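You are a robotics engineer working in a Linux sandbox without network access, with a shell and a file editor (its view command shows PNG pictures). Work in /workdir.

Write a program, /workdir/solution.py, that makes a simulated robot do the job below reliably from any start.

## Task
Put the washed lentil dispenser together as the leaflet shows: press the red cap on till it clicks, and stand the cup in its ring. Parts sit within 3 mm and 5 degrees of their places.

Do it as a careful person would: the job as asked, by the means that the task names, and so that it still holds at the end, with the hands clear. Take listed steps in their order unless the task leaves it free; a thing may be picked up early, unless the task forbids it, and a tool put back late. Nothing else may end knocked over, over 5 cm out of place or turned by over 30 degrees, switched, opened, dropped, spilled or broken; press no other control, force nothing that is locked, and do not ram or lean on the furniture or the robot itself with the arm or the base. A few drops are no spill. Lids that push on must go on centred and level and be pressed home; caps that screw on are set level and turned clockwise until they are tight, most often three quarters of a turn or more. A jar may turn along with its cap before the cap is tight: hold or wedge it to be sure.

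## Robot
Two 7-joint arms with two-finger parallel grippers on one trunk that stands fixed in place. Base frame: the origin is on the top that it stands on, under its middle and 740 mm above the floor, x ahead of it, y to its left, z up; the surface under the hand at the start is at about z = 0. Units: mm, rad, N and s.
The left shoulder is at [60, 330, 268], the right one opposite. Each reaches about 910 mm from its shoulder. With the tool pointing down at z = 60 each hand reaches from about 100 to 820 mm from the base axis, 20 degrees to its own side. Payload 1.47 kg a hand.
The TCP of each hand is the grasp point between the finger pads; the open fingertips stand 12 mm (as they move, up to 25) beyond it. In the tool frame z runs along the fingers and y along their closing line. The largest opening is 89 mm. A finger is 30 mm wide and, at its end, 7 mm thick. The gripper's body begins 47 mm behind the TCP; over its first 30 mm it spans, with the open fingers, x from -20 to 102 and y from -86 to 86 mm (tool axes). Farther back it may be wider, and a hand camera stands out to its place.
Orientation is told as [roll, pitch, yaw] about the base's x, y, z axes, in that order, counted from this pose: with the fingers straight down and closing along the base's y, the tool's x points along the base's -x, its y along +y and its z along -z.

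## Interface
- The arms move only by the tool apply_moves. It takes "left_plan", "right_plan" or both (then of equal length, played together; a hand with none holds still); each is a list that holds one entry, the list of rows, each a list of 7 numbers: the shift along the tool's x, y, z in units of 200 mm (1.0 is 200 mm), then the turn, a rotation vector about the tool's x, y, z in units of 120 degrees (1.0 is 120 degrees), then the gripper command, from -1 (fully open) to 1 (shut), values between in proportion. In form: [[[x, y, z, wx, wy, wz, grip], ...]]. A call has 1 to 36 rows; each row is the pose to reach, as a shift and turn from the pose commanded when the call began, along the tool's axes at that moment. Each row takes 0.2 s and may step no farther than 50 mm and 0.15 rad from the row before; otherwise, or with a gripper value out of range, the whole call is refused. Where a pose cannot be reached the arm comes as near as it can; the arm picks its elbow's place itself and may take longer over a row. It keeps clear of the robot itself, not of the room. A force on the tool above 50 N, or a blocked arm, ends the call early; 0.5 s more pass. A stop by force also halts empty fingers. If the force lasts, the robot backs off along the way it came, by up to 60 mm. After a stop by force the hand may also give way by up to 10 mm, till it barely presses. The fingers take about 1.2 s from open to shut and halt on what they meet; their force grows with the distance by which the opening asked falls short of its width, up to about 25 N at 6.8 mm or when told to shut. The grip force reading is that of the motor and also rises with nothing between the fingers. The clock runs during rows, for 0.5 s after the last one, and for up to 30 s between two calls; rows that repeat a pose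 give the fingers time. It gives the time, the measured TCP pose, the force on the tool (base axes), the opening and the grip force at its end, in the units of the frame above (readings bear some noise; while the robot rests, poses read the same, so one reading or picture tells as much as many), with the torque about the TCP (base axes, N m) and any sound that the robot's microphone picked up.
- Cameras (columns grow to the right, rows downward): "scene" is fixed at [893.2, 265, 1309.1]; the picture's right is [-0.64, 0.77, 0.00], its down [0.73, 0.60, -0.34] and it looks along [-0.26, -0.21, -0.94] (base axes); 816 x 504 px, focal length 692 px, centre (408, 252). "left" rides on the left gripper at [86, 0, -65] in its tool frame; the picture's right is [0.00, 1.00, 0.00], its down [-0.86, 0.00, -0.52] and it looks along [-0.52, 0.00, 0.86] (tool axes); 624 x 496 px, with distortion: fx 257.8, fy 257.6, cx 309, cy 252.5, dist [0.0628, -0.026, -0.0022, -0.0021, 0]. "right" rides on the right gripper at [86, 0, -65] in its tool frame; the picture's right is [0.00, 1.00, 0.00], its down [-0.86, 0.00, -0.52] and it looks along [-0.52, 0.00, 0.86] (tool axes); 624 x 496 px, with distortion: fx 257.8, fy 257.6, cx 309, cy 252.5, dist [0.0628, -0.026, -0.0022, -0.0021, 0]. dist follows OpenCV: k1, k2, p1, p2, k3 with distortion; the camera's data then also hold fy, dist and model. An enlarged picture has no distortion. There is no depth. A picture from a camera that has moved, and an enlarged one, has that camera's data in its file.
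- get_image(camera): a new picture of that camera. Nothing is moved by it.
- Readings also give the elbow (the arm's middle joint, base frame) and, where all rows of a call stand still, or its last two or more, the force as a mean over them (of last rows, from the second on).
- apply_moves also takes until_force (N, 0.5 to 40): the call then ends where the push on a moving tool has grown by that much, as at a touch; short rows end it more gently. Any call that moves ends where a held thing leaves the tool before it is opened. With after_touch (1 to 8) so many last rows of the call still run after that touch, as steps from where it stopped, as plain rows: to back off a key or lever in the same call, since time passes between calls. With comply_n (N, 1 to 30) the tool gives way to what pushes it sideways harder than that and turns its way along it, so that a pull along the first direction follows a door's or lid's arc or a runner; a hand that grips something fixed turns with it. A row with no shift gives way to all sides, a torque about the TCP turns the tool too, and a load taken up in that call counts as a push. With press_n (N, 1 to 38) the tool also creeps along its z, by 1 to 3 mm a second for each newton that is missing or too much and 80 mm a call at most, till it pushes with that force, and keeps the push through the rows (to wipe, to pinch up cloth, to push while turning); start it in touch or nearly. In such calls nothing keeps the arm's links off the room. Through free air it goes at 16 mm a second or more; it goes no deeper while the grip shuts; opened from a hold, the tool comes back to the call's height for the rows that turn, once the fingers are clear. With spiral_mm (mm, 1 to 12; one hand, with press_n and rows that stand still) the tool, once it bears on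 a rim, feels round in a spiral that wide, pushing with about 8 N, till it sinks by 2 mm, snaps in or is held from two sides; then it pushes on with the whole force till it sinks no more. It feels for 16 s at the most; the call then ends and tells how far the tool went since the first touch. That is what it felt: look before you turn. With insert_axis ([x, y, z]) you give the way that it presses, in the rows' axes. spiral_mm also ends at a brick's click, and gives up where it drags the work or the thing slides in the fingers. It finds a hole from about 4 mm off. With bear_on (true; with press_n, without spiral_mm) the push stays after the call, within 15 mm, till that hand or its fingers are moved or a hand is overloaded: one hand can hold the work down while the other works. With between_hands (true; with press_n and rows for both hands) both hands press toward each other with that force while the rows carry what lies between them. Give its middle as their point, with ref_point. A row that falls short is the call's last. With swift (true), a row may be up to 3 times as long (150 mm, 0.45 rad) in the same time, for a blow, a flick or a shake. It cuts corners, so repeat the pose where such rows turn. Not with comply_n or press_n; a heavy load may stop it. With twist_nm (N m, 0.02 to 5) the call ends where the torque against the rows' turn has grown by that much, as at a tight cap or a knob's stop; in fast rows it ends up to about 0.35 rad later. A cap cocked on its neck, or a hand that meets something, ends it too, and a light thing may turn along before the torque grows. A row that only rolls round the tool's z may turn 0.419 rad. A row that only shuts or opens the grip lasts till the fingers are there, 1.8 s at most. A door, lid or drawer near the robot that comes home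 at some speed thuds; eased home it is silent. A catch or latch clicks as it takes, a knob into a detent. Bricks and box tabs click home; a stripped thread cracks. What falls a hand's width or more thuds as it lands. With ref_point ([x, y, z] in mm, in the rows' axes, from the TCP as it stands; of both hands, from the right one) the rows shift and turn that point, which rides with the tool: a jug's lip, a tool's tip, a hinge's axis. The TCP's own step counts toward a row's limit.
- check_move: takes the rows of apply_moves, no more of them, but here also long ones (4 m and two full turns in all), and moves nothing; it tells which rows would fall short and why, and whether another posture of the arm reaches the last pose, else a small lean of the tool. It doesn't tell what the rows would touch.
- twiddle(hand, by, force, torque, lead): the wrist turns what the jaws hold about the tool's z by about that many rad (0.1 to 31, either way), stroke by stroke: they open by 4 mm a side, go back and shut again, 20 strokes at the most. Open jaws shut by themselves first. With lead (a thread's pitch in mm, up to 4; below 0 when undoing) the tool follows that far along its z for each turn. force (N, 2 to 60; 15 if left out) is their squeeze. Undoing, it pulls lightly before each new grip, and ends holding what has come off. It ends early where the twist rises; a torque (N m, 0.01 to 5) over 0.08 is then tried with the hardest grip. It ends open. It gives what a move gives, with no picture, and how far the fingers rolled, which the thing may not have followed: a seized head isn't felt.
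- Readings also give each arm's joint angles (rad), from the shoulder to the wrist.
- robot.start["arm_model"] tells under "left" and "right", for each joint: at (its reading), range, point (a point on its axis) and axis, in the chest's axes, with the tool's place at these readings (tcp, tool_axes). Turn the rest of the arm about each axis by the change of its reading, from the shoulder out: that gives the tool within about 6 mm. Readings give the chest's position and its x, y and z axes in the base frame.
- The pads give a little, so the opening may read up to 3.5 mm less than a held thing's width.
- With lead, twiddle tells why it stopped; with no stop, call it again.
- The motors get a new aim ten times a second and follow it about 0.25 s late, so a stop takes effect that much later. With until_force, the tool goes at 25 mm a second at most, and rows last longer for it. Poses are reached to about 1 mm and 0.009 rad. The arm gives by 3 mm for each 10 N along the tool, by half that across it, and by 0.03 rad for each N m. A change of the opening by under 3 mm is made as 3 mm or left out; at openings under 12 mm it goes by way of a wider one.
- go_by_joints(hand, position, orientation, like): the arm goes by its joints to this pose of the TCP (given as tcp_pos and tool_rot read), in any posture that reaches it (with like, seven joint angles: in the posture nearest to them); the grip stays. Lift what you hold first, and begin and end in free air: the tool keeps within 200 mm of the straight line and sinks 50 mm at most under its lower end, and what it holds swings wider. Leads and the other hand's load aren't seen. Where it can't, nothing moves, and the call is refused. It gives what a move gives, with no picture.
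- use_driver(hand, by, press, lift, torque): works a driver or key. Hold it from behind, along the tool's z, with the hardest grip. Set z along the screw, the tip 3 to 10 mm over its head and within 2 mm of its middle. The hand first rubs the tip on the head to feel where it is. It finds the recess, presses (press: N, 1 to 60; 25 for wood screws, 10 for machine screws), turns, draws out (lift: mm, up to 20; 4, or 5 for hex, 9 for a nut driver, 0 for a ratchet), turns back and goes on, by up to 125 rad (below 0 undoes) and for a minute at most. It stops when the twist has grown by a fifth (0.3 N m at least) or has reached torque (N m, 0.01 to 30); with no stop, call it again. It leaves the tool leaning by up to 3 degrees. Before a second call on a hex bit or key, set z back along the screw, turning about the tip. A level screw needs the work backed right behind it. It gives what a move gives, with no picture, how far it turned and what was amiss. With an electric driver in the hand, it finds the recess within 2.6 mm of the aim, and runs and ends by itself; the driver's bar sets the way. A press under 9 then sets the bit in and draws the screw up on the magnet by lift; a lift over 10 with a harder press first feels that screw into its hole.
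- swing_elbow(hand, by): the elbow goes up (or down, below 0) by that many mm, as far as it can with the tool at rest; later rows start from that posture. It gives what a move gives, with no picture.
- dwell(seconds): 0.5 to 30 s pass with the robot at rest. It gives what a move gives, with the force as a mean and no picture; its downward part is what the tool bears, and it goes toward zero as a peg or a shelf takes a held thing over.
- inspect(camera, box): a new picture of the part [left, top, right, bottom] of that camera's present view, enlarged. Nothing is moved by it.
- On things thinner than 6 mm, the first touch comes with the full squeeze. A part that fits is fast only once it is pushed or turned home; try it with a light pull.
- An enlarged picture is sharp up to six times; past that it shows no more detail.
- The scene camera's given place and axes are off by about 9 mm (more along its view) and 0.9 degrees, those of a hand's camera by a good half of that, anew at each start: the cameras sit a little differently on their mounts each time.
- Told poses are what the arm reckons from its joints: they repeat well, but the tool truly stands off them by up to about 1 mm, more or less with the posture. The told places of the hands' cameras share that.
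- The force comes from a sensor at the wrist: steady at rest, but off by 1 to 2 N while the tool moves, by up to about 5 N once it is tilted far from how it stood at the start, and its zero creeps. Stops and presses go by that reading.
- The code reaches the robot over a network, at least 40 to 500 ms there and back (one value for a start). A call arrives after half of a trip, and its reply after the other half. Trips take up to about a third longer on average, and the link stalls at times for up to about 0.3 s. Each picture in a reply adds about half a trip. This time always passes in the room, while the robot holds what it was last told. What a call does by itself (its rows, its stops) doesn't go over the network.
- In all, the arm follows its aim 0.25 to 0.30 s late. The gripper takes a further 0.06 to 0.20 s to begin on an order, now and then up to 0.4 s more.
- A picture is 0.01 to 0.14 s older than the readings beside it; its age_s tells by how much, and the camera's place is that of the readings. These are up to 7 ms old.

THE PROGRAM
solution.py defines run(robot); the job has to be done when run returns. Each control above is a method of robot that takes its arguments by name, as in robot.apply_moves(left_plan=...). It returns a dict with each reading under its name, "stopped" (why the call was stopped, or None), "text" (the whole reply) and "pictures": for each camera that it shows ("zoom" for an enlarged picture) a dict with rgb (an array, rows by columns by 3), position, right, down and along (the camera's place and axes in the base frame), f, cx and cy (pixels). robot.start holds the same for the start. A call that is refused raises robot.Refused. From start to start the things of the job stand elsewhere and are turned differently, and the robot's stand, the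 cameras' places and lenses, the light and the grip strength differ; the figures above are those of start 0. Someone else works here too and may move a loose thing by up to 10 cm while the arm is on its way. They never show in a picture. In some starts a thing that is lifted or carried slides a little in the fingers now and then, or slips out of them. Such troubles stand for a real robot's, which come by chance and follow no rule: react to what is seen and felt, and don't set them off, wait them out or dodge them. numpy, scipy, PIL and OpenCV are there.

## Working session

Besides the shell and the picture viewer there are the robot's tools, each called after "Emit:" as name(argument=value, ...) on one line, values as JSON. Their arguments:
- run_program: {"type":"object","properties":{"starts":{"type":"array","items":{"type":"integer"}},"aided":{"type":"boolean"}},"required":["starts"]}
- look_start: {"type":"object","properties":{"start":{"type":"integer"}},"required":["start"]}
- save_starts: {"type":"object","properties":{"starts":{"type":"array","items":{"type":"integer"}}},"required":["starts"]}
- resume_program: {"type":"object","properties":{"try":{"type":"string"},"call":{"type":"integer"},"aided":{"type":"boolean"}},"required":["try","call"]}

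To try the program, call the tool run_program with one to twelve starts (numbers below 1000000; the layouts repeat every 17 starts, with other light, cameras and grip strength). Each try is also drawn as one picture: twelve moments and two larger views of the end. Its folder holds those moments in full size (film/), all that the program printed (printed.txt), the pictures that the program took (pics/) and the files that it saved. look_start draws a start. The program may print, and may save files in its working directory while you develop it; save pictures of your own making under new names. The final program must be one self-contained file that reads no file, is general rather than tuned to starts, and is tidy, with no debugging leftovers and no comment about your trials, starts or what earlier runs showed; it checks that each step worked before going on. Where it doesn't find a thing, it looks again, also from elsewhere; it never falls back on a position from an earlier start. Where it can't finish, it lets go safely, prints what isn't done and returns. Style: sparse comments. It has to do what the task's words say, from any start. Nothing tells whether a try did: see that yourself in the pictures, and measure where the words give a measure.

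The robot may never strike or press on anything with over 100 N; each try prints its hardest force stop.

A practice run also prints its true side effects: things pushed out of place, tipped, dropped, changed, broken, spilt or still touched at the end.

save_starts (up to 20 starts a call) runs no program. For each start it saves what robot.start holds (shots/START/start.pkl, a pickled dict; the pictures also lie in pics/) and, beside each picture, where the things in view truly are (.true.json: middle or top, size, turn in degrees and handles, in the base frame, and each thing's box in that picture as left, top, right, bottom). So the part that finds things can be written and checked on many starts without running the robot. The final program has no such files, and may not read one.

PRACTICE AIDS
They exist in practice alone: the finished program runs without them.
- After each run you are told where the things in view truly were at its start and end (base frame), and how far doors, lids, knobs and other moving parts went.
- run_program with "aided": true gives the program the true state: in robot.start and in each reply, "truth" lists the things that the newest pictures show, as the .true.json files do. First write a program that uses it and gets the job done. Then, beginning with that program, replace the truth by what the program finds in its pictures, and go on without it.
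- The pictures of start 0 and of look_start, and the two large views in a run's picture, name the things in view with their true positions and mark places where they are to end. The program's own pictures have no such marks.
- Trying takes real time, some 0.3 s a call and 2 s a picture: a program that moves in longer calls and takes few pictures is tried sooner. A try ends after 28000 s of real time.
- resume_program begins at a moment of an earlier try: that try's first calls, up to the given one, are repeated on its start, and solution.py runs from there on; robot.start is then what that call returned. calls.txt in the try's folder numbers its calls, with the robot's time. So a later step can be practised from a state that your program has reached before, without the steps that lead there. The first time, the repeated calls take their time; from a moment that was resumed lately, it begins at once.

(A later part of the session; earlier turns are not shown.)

```bash
cd /workdir; ls; ls dev; ls runs | tail -12; wc -l dev/*.py | tail -40; cat dev/g_job.py
```

```text
__pycache__
dev
pics
runs
shots
solution.py
start0
view
a_geom.py
b_models.py
build.py
c_view.py
c_vision.py
cal.pkl
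d_grips.py
d_kin.py
data.py
e_arm.py
f_plan.py
fake.py
g_eyes.py
g_job.py
lg
mont.py
old_g_job.txt
resume.pkl
t_cal.py
t_cal0.py
t_dims.py
t_find.py
t_fit1.py
t_grip.py
t_hop.py
t_kin.py
t_kin2.py
t_par.py
t_plan.py
t_plan2.py
t_sh.py
t_shape.py
x_base.py
x_collect.py
x_exp.py
x_log.py
014_start10
015_start10
016_start10
017_start10
018_start10
019_start10
020_start10
021_start10
022_start10
023_start10
024_start10
025_start10
   110 dev/a_geom.py
   321 dev/b_models.py
     4 dev/build.py
    46 dev/c_view.py
   224 dev/c_vision.py
    61 dev/d_grips.py
   125 dev/d_kin.py
    22 dev/data.py
   262 dev/e_arm.py
   113 dev/f_plan.py
    25 dev/fake.py
   141 dev/g_eyes.py
   326 dev/g_job.py
    14 dev/mont.py
    20 dev/t_cal.py
    29 dev/t_cal0.py
    19 dev/t_dims.py
    34 dev/t_find.py
    33 dev/t_fit1.py
    12 dev/t_grip.py
    20 dev/t_hop.py
    28 dev/t_kin.py
    12 dev/t_kin2.py
    72 dev/t_par.py
    31 dev/t_plan.py
    15 dev/t_plan2.py
    20 dev/t_sh.py
   152 dev/t_shape.py
    37 dev/x_base.py
    32 dev/x_collect.py
    15 dev/x_exp.py
    83 dev/x_log.py
  2458 total


# ---------------------------------------------------------------- the job

KNOB_FACE, CAP_FACE = at(22), turn(Z, 180) @ at(18)
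TRIAL_OFFSETS = [(0, 0), (0, 0), (1, 0), (-1, 0), (0, 1), (0, -1), (1.2, 1.2), (-1.2, -1.2), (1.2, -1.2), (-1.2, 1.2)]


def aligned(name, T, reference):
    """The same pose of the part, counted so that it is turned least from the reference."""
    return min((T @ S for S in SEATS[name].turns), key=lambda one: apart(one, reference)[1])


class Job:
    def __init__(self, robot):
        self.link, self.world = Link(robot), World()
        self.places, self.fitted = self.world.places, self.world.fitted
        self.arms = [Arm(self.link, self.world, side) for side in ("right", "left")]
        self.arms[0].other, self.arms[1].other = self.arms[::-1]
        self.eyes = Eyes(self.world, self.arms)
        self.grips = all_grips()
        self.clicked = False

    def seat(self, name):
        return self.places[SEATS[name].mate] @ SEATS[name].T

    def fits(self, name, grips=None, arms=None):
        ways = []
        for arm in arms or self.arms:
            own = ways_to_fit(arm, name, self.seat(name), grips or self.grips[name])
            if own and name == "cap":
                backings = ways_to_push(arm.other, self.places["axle"] @ KNOB_FACE)
                own = [way._replace(cost=with_backing(way, backings)[0]) for way in own]
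            ways += [way for way in own if way.cost < np.inf]
        return ways

    def via_table(self, name, takes, fits):
        """One of these grips, and a way to set the part down from it where a grip that fits can take it."""
        spots = free_places(self.world, name)
        retakes = followed([way for arm in self.arms for way in ways_to_take(arm, name, spots, used(fits, arm))], fits)
        for retake in sorted(retakes, key=lambda way: way.cost)[:12]:
            downs = [way for arm in self.arms for way in ways_to_take(arm, name, [retake.part], used(takes, arm))]
            take = cheapest(followed(takes, downs))
            if take:
                return take, cheapest(way for way in downs if way.arm is take.arm and way.grip is take.grip)
        raise Setback(f"no grip takes the {name} to its seat")

    def plan(self, name):
        """A way to take the part, and a way to set it down for another grip if it can't go straight to its seat."""
        takes = [way for arm in self.arms for way in ways_to_take(arm, name, [self.places[name]], self.grips[name])]
        fits = self.fits(name)
        direct = cheapest(followed(takes, fits))
        return (direct, None) if direct else self.via_table(name, takes, fits)

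    def grasp(self, name, arm, grip, part, posture):
        arm.grip(grip.opening)
        arm.travel(posture)
        expected = part
        for back in (85, 35, 0):
            part = self.places[name] = self.eyes.see(arm, name, part, 4, 4)
            if not near(part, expected, 10, 15):
                raise Setback(f"the {name} has moved")
            if back:
                arm.glide(part @ grip.T @ at(z=-back))
        arm.settle(part @ grip.T @ at(z=-35))
        arm.way_out = [arm.T]
        arm.move(part @ grip.T, 3, until_force=6)
        if not near(arm.T, part @ grip.T, 3, 2):
            raise Setback(f"the fingers met something on their way to the {name}")
        part = self.places[name] = self.eyes.see(arm, name, part, 2, 2)
        arm.grip(0)
        if arm.gap < 1 or abs(arm.gap - grip.width) > 5:
            arm.grip(grip.opening)
            raise Missing(name)
        arm.held, arm.hold, arm.pinch, arm.way_out = name, inv(arm.T) @ self.places.pop(name), grip, []

    def take(self, name, way):
        arm = way.arm
        arm.other.park()
        self.grasp(name, arm, way.grip, way.part, way.postures[0])
        arm.glide(at(z=20) @ arm.T, 4)
        arm.glide(at(z=120) @ arm.T, 20)
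        self.eyes.see_held(arm)

    def let_go(self, arm):
        self.places[arm.held] = arm.T @ arm.hold
        arm.held, arm.way_out = None, []
        arm.grip(arm.pinch.opening)
        arm.glide(arm.T @ at(z=-25), 5)
        arm.glide(arm.T @ at(z=-60), 20)

    def set_down(self, way):
        arm = way.arm
        arm.travel(way.postures[-1])
        self.eyes.see_held(arm)
        goal = way.part @ inv(arm.hold)
        arm.glide(at(z=12) @ goal)
        arm.move(at(z=-2) @ goal, 1.5, until_force=5)
        self.let_go(arm)
        arm.rise()

    def line_up(self, arm, S, offset):
        """Brings the held part to this offset from its seat, by sight, and gives the seat."""
        for _ in range(3):
            seat = self.eyes.see_seat(arm)
            there = near(arm.T @ arm.hold, seat @ pose(offset) @ S, 1, 0.7)
            arm.settle(seat @ pose(offset) @ S @ inv(arm.hold))
            if there:
                break
        return seat

    def push_home(self, arm, seat, axis, step=1.5, **options):
        """Pushes the held part along the axis as far as its seat; tells how far short it stays."""
        def short():
            return (seat - arm.T @ arm.hold)[:3, 3] @ axis

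        for _ in range(2):
            if short() > 1.5:
                arm.move(pose((short() + 1) * axis) @ arm.T, step, **{"until_force": 5, **options})
        return short()

    def lower(self, arm, seat):
        return self.push_home(arm, seat, -Z) < 2.5

    def slide_tray(self, arm, seat):
        arm.move(at(z=(seat - arm.T @ arm.hold)[2, 3] + 2.5) @ arm.T, 3, until_force=5)
        return self.push_home(arm, seat, seat[:3, 1], 4, until_force=8, comply_n=3) < 3.5 and self.lower(arm, seat)

    def thread_axle(self, arm, seat):
        """The collar enters only when centred and barely pressed, so the last stretch is made weaving."""
        axis, rest = -seat[:3, 0], arm.force
        if self.push_home(arm, seat @ at(6), axis, 2, until_force=4) > 2:
            return False
        phases = np.arange(1, 13) * np.pi / 6
        weave = np.c_[-phases / 6, np.sin(phases), 1.5 * np.sin(2 * phases)] @ seat[:3, :3].T
        for _ in range(12):
            if (arm.T @ arm.hold - seat)[:3, 3] @ axis > 1.8 or (rest - arm.force) @ axis > 4:
                break
            arm.nudge(weave)
        arm.nudge([-0.5 * max(0, (rest - arm.force) @ axis) * axis] * 2)
        return True

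    def set_finger(self, way, name, face):
        """Sets the hand's shut fingers on an end face of the axle or cap."""
        arm = way.arm
        arm.grip(0)
        arm.travel(way.postures[0])
        self.places[name] = self.eyes.see(arm, name, self.places[name], 2, 0.5)
        arm.glide(finger_on(self.places[name] @ face @ at(18), way.part))
        arm.way_out, arm.rest = [arm.T], arm.force
        arm.settle(finger_on(self.places[name] @ face @ at(4), way.part))
        arm.glide(finger_on(self.places[name] @ face @ at(1), way.part), 1)

    def back_knob(self, way):
        """Sets the other hand on the knob, clear of this way, so that the axle can't slide out."""
        backing = with_backing(way, ways_to_push(way.arm.other, self.places["axle"] @ KNOB_FACE))[1]
        if not backing:
            raise Setback("no hand can back the knob")
        way.arm.park()
        self.set_finger(backing, "axle", KNOB_FACE)
        return backing

    def squeeze(self, arm, axis, force):
        """Both hands work toward that force between them and keep their lines; tells whether it clicked."""
        hands = {arm: axis, arm.other: -axis}
        lines = {hand: hand.T for hand in hands}
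        for _ in range(30):
            push, backing = ((hand.rest - hand.force) @ inward for hand, inward in hands.items())
            missing = force - (push + backing) / 2
            if abs(missing) < 1.2 or (force and (abs(push - backing) > 7 or (arm.T - lines[arm])[:3, 3] @ axis > 14)):
                break
            step = np.clip(0.45 * missing, -2.5, 1.3)
            forced_back = (arm.other.T - lines[arm.other])[:3, 3] @ axis
            shift = np.clip(0.25 * (backing - push) - 0.7 * max(0, forced_back - 1.5), -1.3, 1.3)
            advances = {arm: step + shift, arm.other: step * (push > 1.5) - shift}
            plans = {}
            for hand, inward in hands.items():
                depth = (hand.T - lines[hand])[:3, 3] @ inward + advances[hand]
                plans[f"{hand.side}_plan"] = hand.rows([pose(depth * inward) @ lines[hand]] * 3)
            reply = self.link.call("apply_moves", **plans)
            log("sq", *[(hand.T - lines[hand])[:3, 3] @ np.array([axis, np.cross(Z, axis), Z]).T for hand in hands], *["%.1f" % ((hand.rest - hand.force) @ inward) for hand, inward in hands.items()])
            if "click" in reply["text"]:
                self.clicked = True
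            if reply["stopped"] or (force and self.clicked):
                break

    def start_cap(self, arm, seat):
        """Slips the cap over the pin, as far as it goes with a light push."""
        axis, arm.rest = seat[:3, 0], arm.force
        for depth in (-9, -6):
            arm.move(pose(((seat @ at(depth) - arm.T @ arm.hold)[:3, 3] @ axis) * axis) @ arm.T, 1.5)
            log("poke", depth, (inv(seat) @ arm.T @ arm.hold)[:3, 3], (arm.rest - arm.force) @ axis)
            if (arm.rest - arm.force) @ axis > 1.5:
                return False
        for force in (6, 0):
            self.squeeze(arm, axis, force)
        return (inv(seat) @ arm.T @ arm.hold)[0, 3] > -6

    def click_cap(self, arm, backing):
        """The cap would slide in a grip, so it is pressed on its end face."""
        push = with_backing(backing, ways_to_push(arm, self.places["cap"] @ CAP_FACE))[1]
        if not push:
            raise Setback("no hand can press the cap")
        arm.rise()
        self.set_finger(push, "cap", CAP_FACE)
        for force in (37, 0):
            self.squeeze(arm, self.seat("cap")[:3, 0], force)
        self.withdraw()
        if not self.clicked:
            raise Setback("the cap did not click")

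    def insert(self, way):
        """From the line-up place into the seat, with new tries a little to each side; then lets go and looks."""
        arm, name, offset = way.arm, way.arm.held, np.array(way.offsets[-1])
        enter = {"tray": self.slide_tray, "axle": self.thread_axle, "cap": self.start_cap}.get(name, self.lower)
        for a, b in TRIAL_OFFSETS:
            aside = (0, b, a + 0.5) if name in ("axle", "cap") else (a, b, 0)
            seat = self.line_up(arm, way.part, offset + aside)
            arm.way_out.append(arm.T)
            if enter(arm, seat):
                break
            log("blocked", name, (inv(seat) @ arm.T @ arm.hold)[:3, 3])
            arm.glide(arm.way_out.pop(), 5)
        else:
            raise Setback(f"the {name} does not go in")
        log("entered", name, (inv(seat) @ arm.T @ arm.hold)[:3, 3])
        self.let_go(arm)

    def confirm(self, arm, name):
        """Looks whether the part sits in its place, and counts it as fitted if so."""
        arm.rise()
        if name == "axle":
            self.eyes.face(arm, self.places[name][:3, 3], heading(self.places[name][:3, 1]))
        self.eyes.see_stand(arm)
        mate = SEATS[name].mate
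        view = arm.look(np.r_[around(name, self.places[name]), around(mate, self.places[mate], 4)])
        seat = self.eyes.see_mate(arm, name, view)
        T = self.places[name] = aligned(name, self.eyes.see(arm, name, self.places[name], 3, 3, view), seat)
        log("confirm", name, _d(LEVEL, inv(seat) @ T))
        shift = (inv(seat) @ T)[:3, 3]
        turned = angle(T[:3, 0], seat[:3, 0]) if name in ("wheel", "axle", "cap") else apart(T, seat)[1]
        if norm(shift) > 2.8 or turned > 4 or (name == "axle" and shift[0] > 1.8):
            raise Setback(f"the {name} is not home")
        self.fitted.append(name)

    def install(self, way):
        arm, name = way.arm, way.arm.held
        backing = self.back_knob(way) if name == "cap" else arm.other.park()
        arm.travel(way.postures[0])
        self.eyes.see_held(arm)
        self.eyes.see_stand(arm)
        for offset in way.offsets:
            arm.way_out.append(arm.T)
            arm.glide(self.seat(name) @ pose(offset) @ way.part @ inv(arm.hold), 12)
            if offset is way.offsets[-2]:
                self.eyes.see_seat(arm)
        self.insert(way)
        if name == "cap" and not self.clicked:
            self.click_cap(arm, backing)
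        self.confirm(arm, name)

    def reseat(self, name):
        """Takes a part that sits badly where it is, and puts it in anew."""
        way = cheapest(self.fits(name))
        if not way:
            raise Setback(f"no grip fits the {name} where it is")
        way.arm.other.park()
        if name == "cap":
            self.click_cap(way.arm, self.back_knob(way))
        else:
            part = aligned(name, self.places[name], self.seat(name) @ way.part)
            self.grasp(name, way.arm, way.grip, part, way.postures[-1])
            way.arm.glide(pose(self.seat(name)[:3, :3] @ way.offsets[-1]) @ way.arm.T, 4)
            self.insert(way)
        self.confirm(way.arm, name)

    def advance(self, name):
        """One go at the part, from wherever it is now."""
        holder = next((arm for arm in self.arms if arm.held), None)
        if not holder:
            if name not in self.places:
                self.eyes.search(name)
            if near(aligned(name, self.places[name], self.seat(name)), self.seat(name), 25, 15):
                return self.reseat(name)
            take, down = self.plan(name)
            self.take(name, take)
            if down:
                return self.set_down(down)
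            holder = take.arm
        grip = holder.pinch._replace(T=inv(holder.hold))
        way = cheapest(self.fits(name, [grip], [holder]))
        if way:
            return self.install(way)
        self.set_down(self.via_table(name, [Way(0, holder, grip, None, None, None, None)], self.fits(name))[1])

    def withdraw(self):
        """Takes both hands out into the open; a part that has left the fingers is noted as lying below them."""
        self.link.call("dwell", seconds=1.5)
        for arm in self.arms:
            if arm.held and arm.gap < 1:
                self.eyes.lost[arm.held], arm.held = arm.T @ arm.hold, None
            while arm.way_out:
                arm.move(arm.way_out.pop(), 6, until_force=12)
            arm.rise()

    def do(self, name):
        for _ in range(8):
            try:
                self.advance(name)
            except Setback as setback:
                print(f"{name}: {setback}")
                self.withdraw()
                if isinstance(setback, Missing) and setback.name in self.places:
                    self.eyes.search(setback.name)
            if name in self.fitted:
                return self.withdraw()
        raise Setback(f"the {name} could not be fitted")


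def run(robot):
    job = Job(robot)
    job.eyes.survey()
    for name in list(SEATS)[len(job.fitted):]:
        job.do(name)
    for arm in job.arms:
        arm.park()
```

```bash
cd /workdir; cat dev/a_geom.py dev/b_models.py dev/d_grips.py
```

```text
"""Assembles the lentil dispenser: parts are found by matching edge models to hand-camera pictures."""
from collections import namedtuple
from itertools import product

import cv2
import numpy as np
from scipy.ndimage import median_filter
from scipy.optimize import least_squares
from scipy.sparse.csgraph import dijkstra
from scipy.spatial import ConvexHull
from scipy.spatial.transform import Rotation

# ---------------------------------------------------------------- geometry

X, Y, Z = np.eye(3)
DOWN = np.diag([-1.0, 1.0, -1.0, 1.0])
RNG = np.random.default_rng(1)


class Setback(Exception):
    """A step did not go as planned."""


class Missing(Setback):
    """A thing is not where it was thought to be."""

    def __init__(self, name):
        super().__init__(f"the {name} is not where it should be")
        self.name = name


def norm(v):
    return np.linalg.norm(v, axis=-1)


def unit(v):
    v = np.asarray(v, float)
    return v / (norm(v)[..., None] + 1e-12)


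def pose(p=(0, 0, 0), R=np.eye(3)):
    T = np.eye(4)
    T[:3, 3], T[:3, :3] = p, R
    return T


def at(x=0.0, y=0.0, z=0.0):
    return pose((x, y, z))


def rot(w):
    return cv2.Rodrigues(np.asarray(w, float))[0]


def turn(axis, degrees):
    return pose(R=rot(unit(axis) * np.radians(degrees)))


def rotvec(R):
    return Rotation.from_matrix(R).as_rotvec()


def inv(T):
    return np.linalg.inv(T)


def apply(T, points):
    points = np.asarray(points, float)
    if points.ndim == 1:
        return T[..., :3, :3] @ points + T[..., :3, 3]
    return points @ np.swapaxes(T[..., :3, :3], -1, -2) + T[..., None, :3, 3]


def nudged(T, step):
    """T after a shift and a turn about its own origin, both along the outer axes."""
    return pose(T[:3, 3] + step[:3], rot(step[3:]) @ T[:3, :3])


def difference(A, B):
    return np.r_[B[:3, 3] - A[:3, 3], rotvec(B[:3, :3] @ A[:3, :3].T)]


def apart(A, B):
    """Distance in mm and angle in degrees between two poses."""
    step = difference(A, B)
    return norm(step[:3]), np.degrees(norm(step[3:]))


def near(A, B, mm, degrees):
    distance, angle = apart(A, B)
    return distance <= mm and angle <= degrees


def between(A, B, mm, radians=0.1):
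    """Poses from A (left out) to B in steps no larger than the given ones."""
    step = difference(A, B)
    count = int(max(1, np.ceil(norm(step[:3]) / mm - 1e-6), np.ceil(norm(step[3:]) / radians)))
    return [nudged(A, step * k / count) for k in range(1, count + 1)]


def heading(v):
    return np.degrees(np.arctan2(v[1], v[0]))


def angle(a, b):
    return np.degrees(np.arccos(np.clip(unit(a) @ unit(b), -1, 1)))


def spins(axis, count):
    return [turn(axis, 360 * k / count) for k in range(count)]


# ---------------------------------------------------------------- shapes

def rect(x0, x1, y0, y1, z):
    return np.array([(x0, y0, z), (x1, y0, z), (x1, y1, z), (x0, y1, z)], float)


def square(a, b, z):
    return rect(-a, a, -b, b, z)


def circle(centre, axis, radius, count):
    u = unit(np.cross(axis, (0.3, 0.5, 0.8)))
    turns = np.arange(count)[:, None] * 2 * np.pi / count
    return np.asarray(centre) + radius * (u * np.cos(turns) + np.cross(axis, u) * np.sin(turns))


class Shape:
    """Edge samples to match in pictures, and convex solids that hide them and can be hit."""

    def __init__(self, pitch=3.0, clear=False):
        self.pitch, self.clear = pitch, clear
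        self.samples = np.zeros((0, 7))
        self.corners = np.zeros((0, 3))
        self.solids, self.bounds = [], []

    def line(self, a, b, radius=0.0):
        a, b = np.asarray(a, float), np.asarray(b, float)
        count = max(2, round(norm(b - a) / self.pitch))
        points = np.linspace(a, b, count + 2)[1:-1]
        self.samples = np.r_[self.samples, np.c_[points, [[*unit(b - a), radius]] * count]]

    def loop(self, *outlines):
        for corners in outlines:
            for k in range(len(corners)):
                self.line(corners[k - 1], corners[k])

    def rounded(self, corners, radius):
        for k, side in product(range(len(corners)), (-1, 1)):
            self.line(corners[k - 1], corners[k], side * radius)

    def join(self, A, B):
        for a, b in zip(A, B):
            self.line(a, b)

    def ring(self, centre, axis, radius):
        points = circle(centre, axis, radius, max(10, round(6.3 * radius / self.pitch)))
        along = unit(np.cross(axis, points - centre))
        self.samples = np.r_[self.samples, np.c_[points, along, np.zeros(len(points))]]

    def solid(self, *outlines):
        points = np.concatenate(outlines)
        self.solids.append(np.unique(ConvexHull(points).equations.round(4), axis=0))
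        self.bounds.append((points.min(0), points.max(0)))
        self.corners = np.r_[self.corners, points]
        self.low, self.high = self.corners.min(0), self.corners.max(0)
        self.centre = (self.low + self.high) / 2
        self.radius = norm(self.corners - self.centre).max()

    def block(self, x0, x1, y0, y1, z0, z1):
        self.solid(rect(x0, x1, y0, y1, z0), rect(x0, x1, y0, y1, z1))

    def box(self, x0, x1, y0, y1, z0, z1):
        low, high = rect(x0, x1, y0, y1, z0), rect(x0, x1, y0, y1, z1)
        self.loop(low, high)
        self.join(low, high)
        self.solid(low, high)

    def walls(self, *outlines):
        for k in range(len(outlines[0])):
            self.solid(*[corners[[k - 1, k]] for corners in outlines])

    def rod(self, a, b, radius, ends=(0, 0)):
        """A cylinder from a to b with chamfered ends."""
        axis = unit(np.subtract(b, a))
        start, stop = a + axis * ends[0], b - axis * ends[1]
        self.line(start, stop, radius)
        self.line(start, stop, -radius)
        rims = {(*start, radius), (*stop, radius), (*a, radius - ends[0]), (*b, radius - ends[1])}
        for rim in sorted(rims):
            self.ring(rim[:3], axis, rim[3])
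        self.solid(*[circle(rim[:3], axis, rim[3], 14) for rim in rims])

    def outline(self, eye, every=1):
        """Edge points, their directions and their visibility, as seen from one or many eyes."""
        points, along, r = np.split(self.samples[::every], [3, 6], axis=1)
        out = eye[..., None, :] - points
        out = out - along * (out * along).sum(-1, keepdims=True)
        share = np.minimum(np.abs(r) / norm(out)[..., None], 0.99)
        points = points + r * np.cross(along, unit(out)) * np.sqrt(1 - share ** 2) + np.abs(r) * share * unit(out)
        return points, along, ~self.hides(points, eye)

    def hides(self, points, eye, grown=-0.3):
        hidden = np.zeros(points.shape[:-1], bool)
        for planes in [] if self.clear else self.solids:
            height = points @ planes[:, :3].T + planes[:, 3] - grown
            slope = (eye[..., None, :] - points) @ planes[:, :3].T + 1e-9
            crossing = -height / slope
            hidden |= np.where(slope < 0, crossing, 0).max(-1).clip(0) < np.where(slope > 0, crossing, 1).min(-1)
        return hidden

    def distance(self, points):
        least = np.inf
        for planes, (low, high) in zip(self.solids, self.bounds):
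            height = (points @ planes[:, :3].T + planes[:, 3]).max(-1)
            outside = norm(points - points.clip(low, high))
            least = np.minimum(least, np.where(outside > 0, np.maximum(outside, height), height))
        return least


def stand_shape():
    s = Shape(4)
    s.rounded(square(66.5, 89, 3.5), 3.5)
    s.rounded(square(66.5, 89, 9.5), 3.5)
    s.solid(square(68, 90.5, 0), square(70, 92.5, 3.5), square(70, 92.5, 9.5), square(68, 90.5, 13))
    shelf = [rect(-36, 36, -37.4, 80.7, z) for z in (97.4, 102.6)]
    hole = [rect(-23.7, 23.7, -22, 27.4, z) for z in (97.4, 102.6)]
    s.loop(*shelf, *hole)
    s.walls(*shelf, *hole)
    s.box(-19.5, 19.5, 62, 80.3, 13, 97.4)
    for k in (-1, 1):
        rail = [np.array([(47 * k, -66, z), (47 * k, 46.8, z), (41.8 * k, 46.8, z), (41.8 * k, -50, z)])
                for z in (13, 20.5)]
        s.loop(rail[1])
        s.solid(*rail)
    s.box(-41.8, 41.8, 43.5, 46.8, 13, 20.5)
    return s


def tray_shape():
    s = Shape()
    s.rounded(rect(-39.5, 39.5, -46.6, 50.5, 9.7), 0.9)
    s.rounded(rect(-39.7, 39.7, -46.7, 50.7, 1), 0.9)
    s.walls(*[rect(-39.5 - e, 39.5 + e, -46.6 - e, 50.5 + e, z) for e in (-1, 1) for z in (0, 10)])
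    s.block(-40.5, 40.5, -47.5, 51.5, 0, 2)
    s.ring((0, 11.5, 7), Z, 30.7)
    s.ring((0, 11.5, 7), Z, 28.3)
    s.box(-15.7, 15.7, -51.7, -48.8, 9, 21.3)
    return s


def housing_shape():
    s = Shape()
    low, high, inner = square(27, 35, 14), square(27, 35, 80), square(23.6, 31.6, 80)
    s.loop(low, high, inner)
    s.join(low, high)
    s.walls(low, high, inner, square(23.7, 31.7, 14))
    spigot = [square(16.6, 16.6, 0), square(23.3, 23.3, 9), square(23.3, 23.3, 14)]
    s.loop(*spigot[:2])
    s.solid(*spigot)
    for k in (-1, 1):
        s.ring((27 * k, 0, 48.2), X, 5.3)
    return s


def wheel_shape():
    s = Shape(2)
    s.rod(-23 * X, 23 * X, 6.9)
    for k in (-1, 1):
        s.loop(square(3.9, 3.9, 23 * k)[:, ::-1])
        s.box(-18.5, 18.5, -1.3, 1.3, 7 * k, 28 * k)
        s.box(-18.5, 18.5, 7 * k, 28 * k, -1.3, 1.3)
    return s


def axle_shape():
    s = Shape(2)
    s.rod(0 * X, 22 * X, 19, (2, 2))
    s.rod(-3 * X, 0 * X, 5)
    shaft = [square(a, a, x)[:, ::-1] for a, x in ((3.6, -3), (3.6, -50.5), (2.4, -55.4))]
    s.join(*shaft[:2])
    s.join(*shaft[1:])
    s.solid(*shaft)
    s.rod(-66.4 * X, -55.4 * X, 2.8, (1, 0))
    return s


def cap_shape():
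    s = Shape(1.2)
    s.rod(-18 * X, 0 * X, 11, (2, 0))
    s.ring(0 * X, X, 3)
    return s


def hopper_shape():
    s = Shape(clear=True)
    levels = [square(30.2, 38.5, 0), square(30.2, 38.5, 10.5), square(41.9, 41.9, 37), square(41.9, 41.9, 92)]
    inner = square(39.3, 39.3, 92)
    s.loop(levels[0], levels[3], inner, square(23.5, 31.6, 10.5))
    s.join(*levels[2:])
    s.join(*levels[1:3])
    s.walls(*levels[2:], inner, square(39.3, 39.3, 37))
    s.solid(*levels[:3])
    return s


def sieve_shape():
    s = Shape()
    flange, inner = [square(44, 44, z) for z in (18, 21)], square(35.2, 35.2, 21)
    s.loop(*flange, inner, square(37.5, 37.5, 0))
    s.walls(*flange, inner, square(35.2, 35.2, 18))
    s.walls(*[square(a, a, z) for a in (35.2, 37.5) for z in (0, 18)])
    for x in np.linspace(-26.4, 26.4, 7):
        for k in (-1, 1):
            s.line((x + 2 * k, -35, 3), (x + 2 * k, 35, 3))
    s.block(-35, 35, -35, 35, 0, 3)
    return s


def lid_shape():
    s = Shape()
    s.rounded(square(43.6, 43.6, 7.4), 1.4)
    s.rounded(square(43.6, 43.6, 8.6), 1.4)
    s.solid(square(44.3, 44.3, 6), square(45, 45, 8), square(44.3, 44.3, 10))
    s.block(-34, 34, -34, 34, 0, 6)
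    s.pitch = 1.5
    s.rod(10 * Z, 30 * Z, 12, (0, 2))
    return s


def cup_shape():
    s = Shape(2.5)
    s.rod(0 * Z, 50 * Z, 25)
    s.ring(50 * Z, Z, 21.9)
    s.box(-2.2, 2.2, -75, -25, 28, 49)
    return s


def board_shape():
    s = Shape(8)
    s.loop(square(135, 140, 8.7))
    s.block(-135, 135, -140, 140, 0, 9)
    return s


def leaflet_shape():
    s = Shape(10)
    face = np.array([(-210, -96, 2), (210, -96, 2), (210, 46, 264), (-210, 46, 264)])
    s.loop(face)
    s.solid(face, face + 4 * Y)
    s.solid(face, square(210, 97, 0))
    return s


def basket_shape():
    s = Shape(8)
    for (a, b), k in product(((110, 145), (104, 139)), (-1, 1)):
        s.line((k * a, -115, 89), (k * a, 115, 89))
        s.line((-80, k * b, 89), (80, k * b, 89))
    s.walls(*[square(a, b, z) for a, b in ((110, 145), (104, 139)) for z in (0, 90)])
    s.block(-104, 104, -139, 139, 0, 85)
    return s


def blocks_shape(*blocks):
    s = Shape()
    for block in blocks:
        s.block(*block)
    return s


SHAPES = {
    "stand": stand_shape(), "tray": tray_shape(), "housing": housing_shape(), "wheel": wheel_shape(),
    "axle": axle_shape(), "cap": cap_shape(), "hopper": hopper_shape(), "sieve": sieve_shape(),
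    "lid": lid_shape(), "cup": cup_shape(), "leaflet": leaflet_shape(), "basket": basket_shape(),
    "left board": board_shape(), "right board": board_shape(),
    "wheel rest": blocks_shape((19, 24, -13, 13, -31, 0), (-24, -19, -13, 13, -31, 0)),
    "axle rest": blocks_shape((2, 20, -22, 22, -19, -11), (-45, -35, -9, 9, -19, 2)),
    "cap rest": blocks_shape((-17, -1, -16.5, 16.5, -11, -3.3)),
    "room": blocks_shape((-400, 450, 640, 900, 0, 600), (-200, 40, -70, 70, 0, 900)),
    "unseen": blocks_shape((100, 800, -800, 640, 0, 115), (110, 200, -260, 260, 0, 270)),
}

# How a thing is searched for: its colour, the width and height of that patch, how far the patch may lie from its
# middle, its usual and its upset attitudes, the yaws that look different, and its tilt on a board's edge.
Kind = namedtuple("Kind", "colour patch height span usual upset yaws tip sure", defaults=[0.42])
LEVEL, OVER = np.eye(4), turn(X, 180)
KINDS = {
    "stand": Kind("green", 170, 13, 70, [LEVEL], [], 360, 0),
    "leaflet": Kind("white", 300, 130, 110, [turn(Z, 50)], [], 80, 0),
    "basket": Kind("green", 130, 60, 110, [LEVEL], [], 180, 0),
    "sieve": Kind("orange", 85, 22, 24, [LEVEL], [OVER], 180, 8),
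    "wheel": Kind("orange", 45, 38, 15, [turn(X, a) for a in range(-30, 60, 15)], [turn(Y, 90)], 180, 0),
    "cup": Kind("blue", 55, 35, 42, [LEVEL], [turn(Y, 90), turn(Y, -90), turn(X, -90), turn(X, 40), OVER], 360, 15),
    "cap": Kind("red", 20, 18, 10, [LEVEL], [turn(Y, 90), turn(Y, -90)], 360, 0),
    "tray": Kind("black", 90, 14, 26, [LEVEL], [turn(X, 186)], 360, 6),
    "lid": Kind("white", 90, 15, 30, [LEVEL], [turn(X, 155), turn(X + Y, 160)], 90, 8),
    "housing": Kind("white", 75, 70, 42, [LEVEL], [turn(X, 90), turn(Y, 90), OVER], 180, 8, 0.47),
    "axle": Kind("black", 30, 30, 44, [LEVEL, turn(Y, -14)], [turn(Y, 90)], 360, 0),
    "hopper": Kind("clear", 85, 55, 40, [LEVEL], [turn(X, 90), turn(Y, 90), OVER], 180, 11, 0.33),
    "left board": Kind("grey", 270, 9, 70, [LEVEL], [], 180, 0, 0.3),
    "right board": Kind("grey", 270, 9, 70, [LEVEL], [], 180, 0, 0.3),
}

# Each part, in the leaflet's order: what it sits on, where, and the turns that leave it the same.
Seat = namedtuple("Seat", "mate T turns")
SEATS = {
    "tray": Seat("stand", at(0, -8.5, 14), [LEVEL]),
    "housing": Seat("stand", at(0, 2.7, 89), spins(Z, 2)),
    "wheel": Seat("housing", at(z=48), [a @ b for a, b in product(spins(X, 4), spins(Z, 2))]),
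    "axle": Seat("housing", at(27.3, 0, 48), spins(X, 4)),
    "cap": Seat("housing", at(-28, 0, 48), spins(X, 24)),
    "hopper": Seat("housing", at(z=70), spins(Z, 2)),
    "sieve": Seat("hopper", at(z=74), spins(Z, 2)),
    "lid": Seat("sieve", at(z=15), spins(Z, 4)),
    "cup": Seat("stand", at(0, 3, 16), [LEVEL]),
}

# Ways in: the part's offsets from its seat, ending where it is lined up and about to enter.
WAYS_IN = {
    "tray": [[(0, -run, 130), (0, -run, 12)] for run in (110, 70, 35)],
    "housing": [[(0, 0, 65), (0, 0, 20)]],
    "wheel": [[(0, 0, 95), (0, 0, 63)]],
    "axle": [[(76, 0, 60), (76, 0, 0)]],
    "cap": [[(-22, 0, 60), (-22, 0, 0)]],
    "hopper": [[(0, 0, 55), (0, 0, 16)]],
    "sieve": [[(0, 0, 65), (0, 0, 25)]],
    "lid": [[(0, 0, 60), (0, 0, 14)]],
    "cup": [[(x, y, 130), (x, y, 15), (0, 0, 15)] for x, y in ((90, 0), (-90, 0), (75, -35), (-75, -35))],
}


# ---------------------------------------------------------------- grips

Grip = namedtuple("Grip", "T width opening cost")
BACK_OFF = at(z=-85)


def pinches(name, centre, closing, approach, width, reaches, leans, slides=(0,), play=18, cost=0.0):
    """Grips round one closing line: the deepest one for each lean and slide that clears the part itself."""
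    found, opening = [], min(width + play, OPEN)
    balls = np.concatenate([hand_balls(width + 3)] + [hand_balls(opening) - (0, 0, back, 0) for back in (0, 12, 30)])
    for lean, slide, flip in product(leans, slides, (1, -1)):
        z = rot(closing * np.radians(lean)) @ approach
        x = np.cross(closing, z)
        for k, reach in enumerate(reaches):
            T = pose(centre + x * slide + z * (reach - fingertip(width)), np.array([flip * x, flip * closing, z]).T)
            if (SHAPES[name].distance(apply(T, balls[:, :3])) > balls[:, 3] + 0.8).all():
                found.append(Grip(T, width, opening, cost + 0.25 * k + abs(lean) / 60 + abs(slide) / 40))
                break
    return found


def all_grips():
    def across(axis, degrees):
        return rot(axis * np.radians(degrees))

    leans, all_round = range(-30, 31, 10), range(-180, 180, 22)
    grips = {
        "tray": pinches("tray", (0, -50.2, 16), X, -Z, 31.5, (4.5, 2), (-10, 0, 10, 20, 30), (-7, 0)),
        "housing": pinches("housing", (0, 0, 68), X, -Z, 54, (12,), leans)
        + pinches("housing", (0, 0, 68), Y, -Z, 70, (12,), leans, cost=0.3),
        "wheel": pinches("wheel", (0, 0, 21), Y, -Z, 2.6, (9, 6), (0, -8, 8), play=14)
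        + pinches("wheel", (0, 0, 19), Y, -Z, 2.6, (6, 3), (-90, -65, -45, 45, 65, 90), play=14, cost=1)
        + pinches("wheel", (0, 0, 0), X, -Z, 46, (7,), (0, 22, 45, 68), cost=2),
        "axle": [],
        "cap": pinches("cap", (-9, 0, 0), Y, -Z, 22, (2.3,), (0,), (8.5,), play=14, cost=0.6)
        + pinches("cap", (-10, 0, 0), Y, -Z, 22, (7,), (0, -10, -20), (8, 10), play=14)
        + pinches("cap", (-9, 0, 0), Y, -Z, 22, (5,), all_round, play=14, cost=2)
        + pinches("cap", (-9, 0, 0), X, -Z, 18, (6,), (0,), play=14, cost=0.5),
        "hopper": pinches("hopper", (40.6, 0, 80), X, -Z, 2.7, (12, 8), range(-60, 61, 15))
        + pinches("hopper", (0, 40.6, 80), Y, -Z, 2.7, (12, 8), range(-60, 61, 15)),
        "sieve": pinches("sieve", (39.6, 0, 16), X, -Z, 8.8, (6, 3), leans, play=14)
        + pinches("sieve", (0, 39.6, 16), Y, -Z, 8.8, (6, 3), leans, play=14),
        "lid": [],
        "cup": pinches("cup", (0, -60, 39), X, -Z, 4.5, (9,), range(-30, 76, 15))
        + pinches("cup", (0, -75, 39), X, -Z, 4.5, (14,), range(5, 31, 5), cost=0.3),
    }
    for closing, width in ((X, 54), (Y, 70)):
        grips["housing"] += pinches("housing", (0, 0, 47), closing, -Z, width, (8, 0, -8), all_round, cost=1.5)
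    for roll in range(-30, 46, 15):
        R = across(X, roll)
        grips["axle"] += pinches("axle", (11, 0, 0), R @ Y, -R @ Z, 38, (8, 5), (0,), (-6,), cost=abs(roll) / 60)
        grips["axle"] += pinches("axle", (11, 0, 0), R @ Y, -R @ Z, 38, (5,), (-10, 10, 20, 30), (-7, -10), cost=0.3)
        grips["axle"] += pinches("axle", (11, 0, 0), R @ Y, -R @ Z, 38, (6,), (60, 90, -45), cost=1.5)
        grips["lid"] += pinches("lid", (0, 0, 21), across(Z, roll) @ X, -Z, 24, (8, 5, 2), leans)
    for yaw in range(0, 180, 30):
        for height in (34, 14):
            grips["cup"] += pinches("cup", (0, 0, height), across(Z, yaw) @ X, -Z, 50, (8,), all_round, cost=0.8)
    return {name: wide + [grip._replace(opening=grip.width + 7, cost=grip.cost + 1) for grip in wide if grip.cost < 1]
            for name, wide in grips.items()}
```

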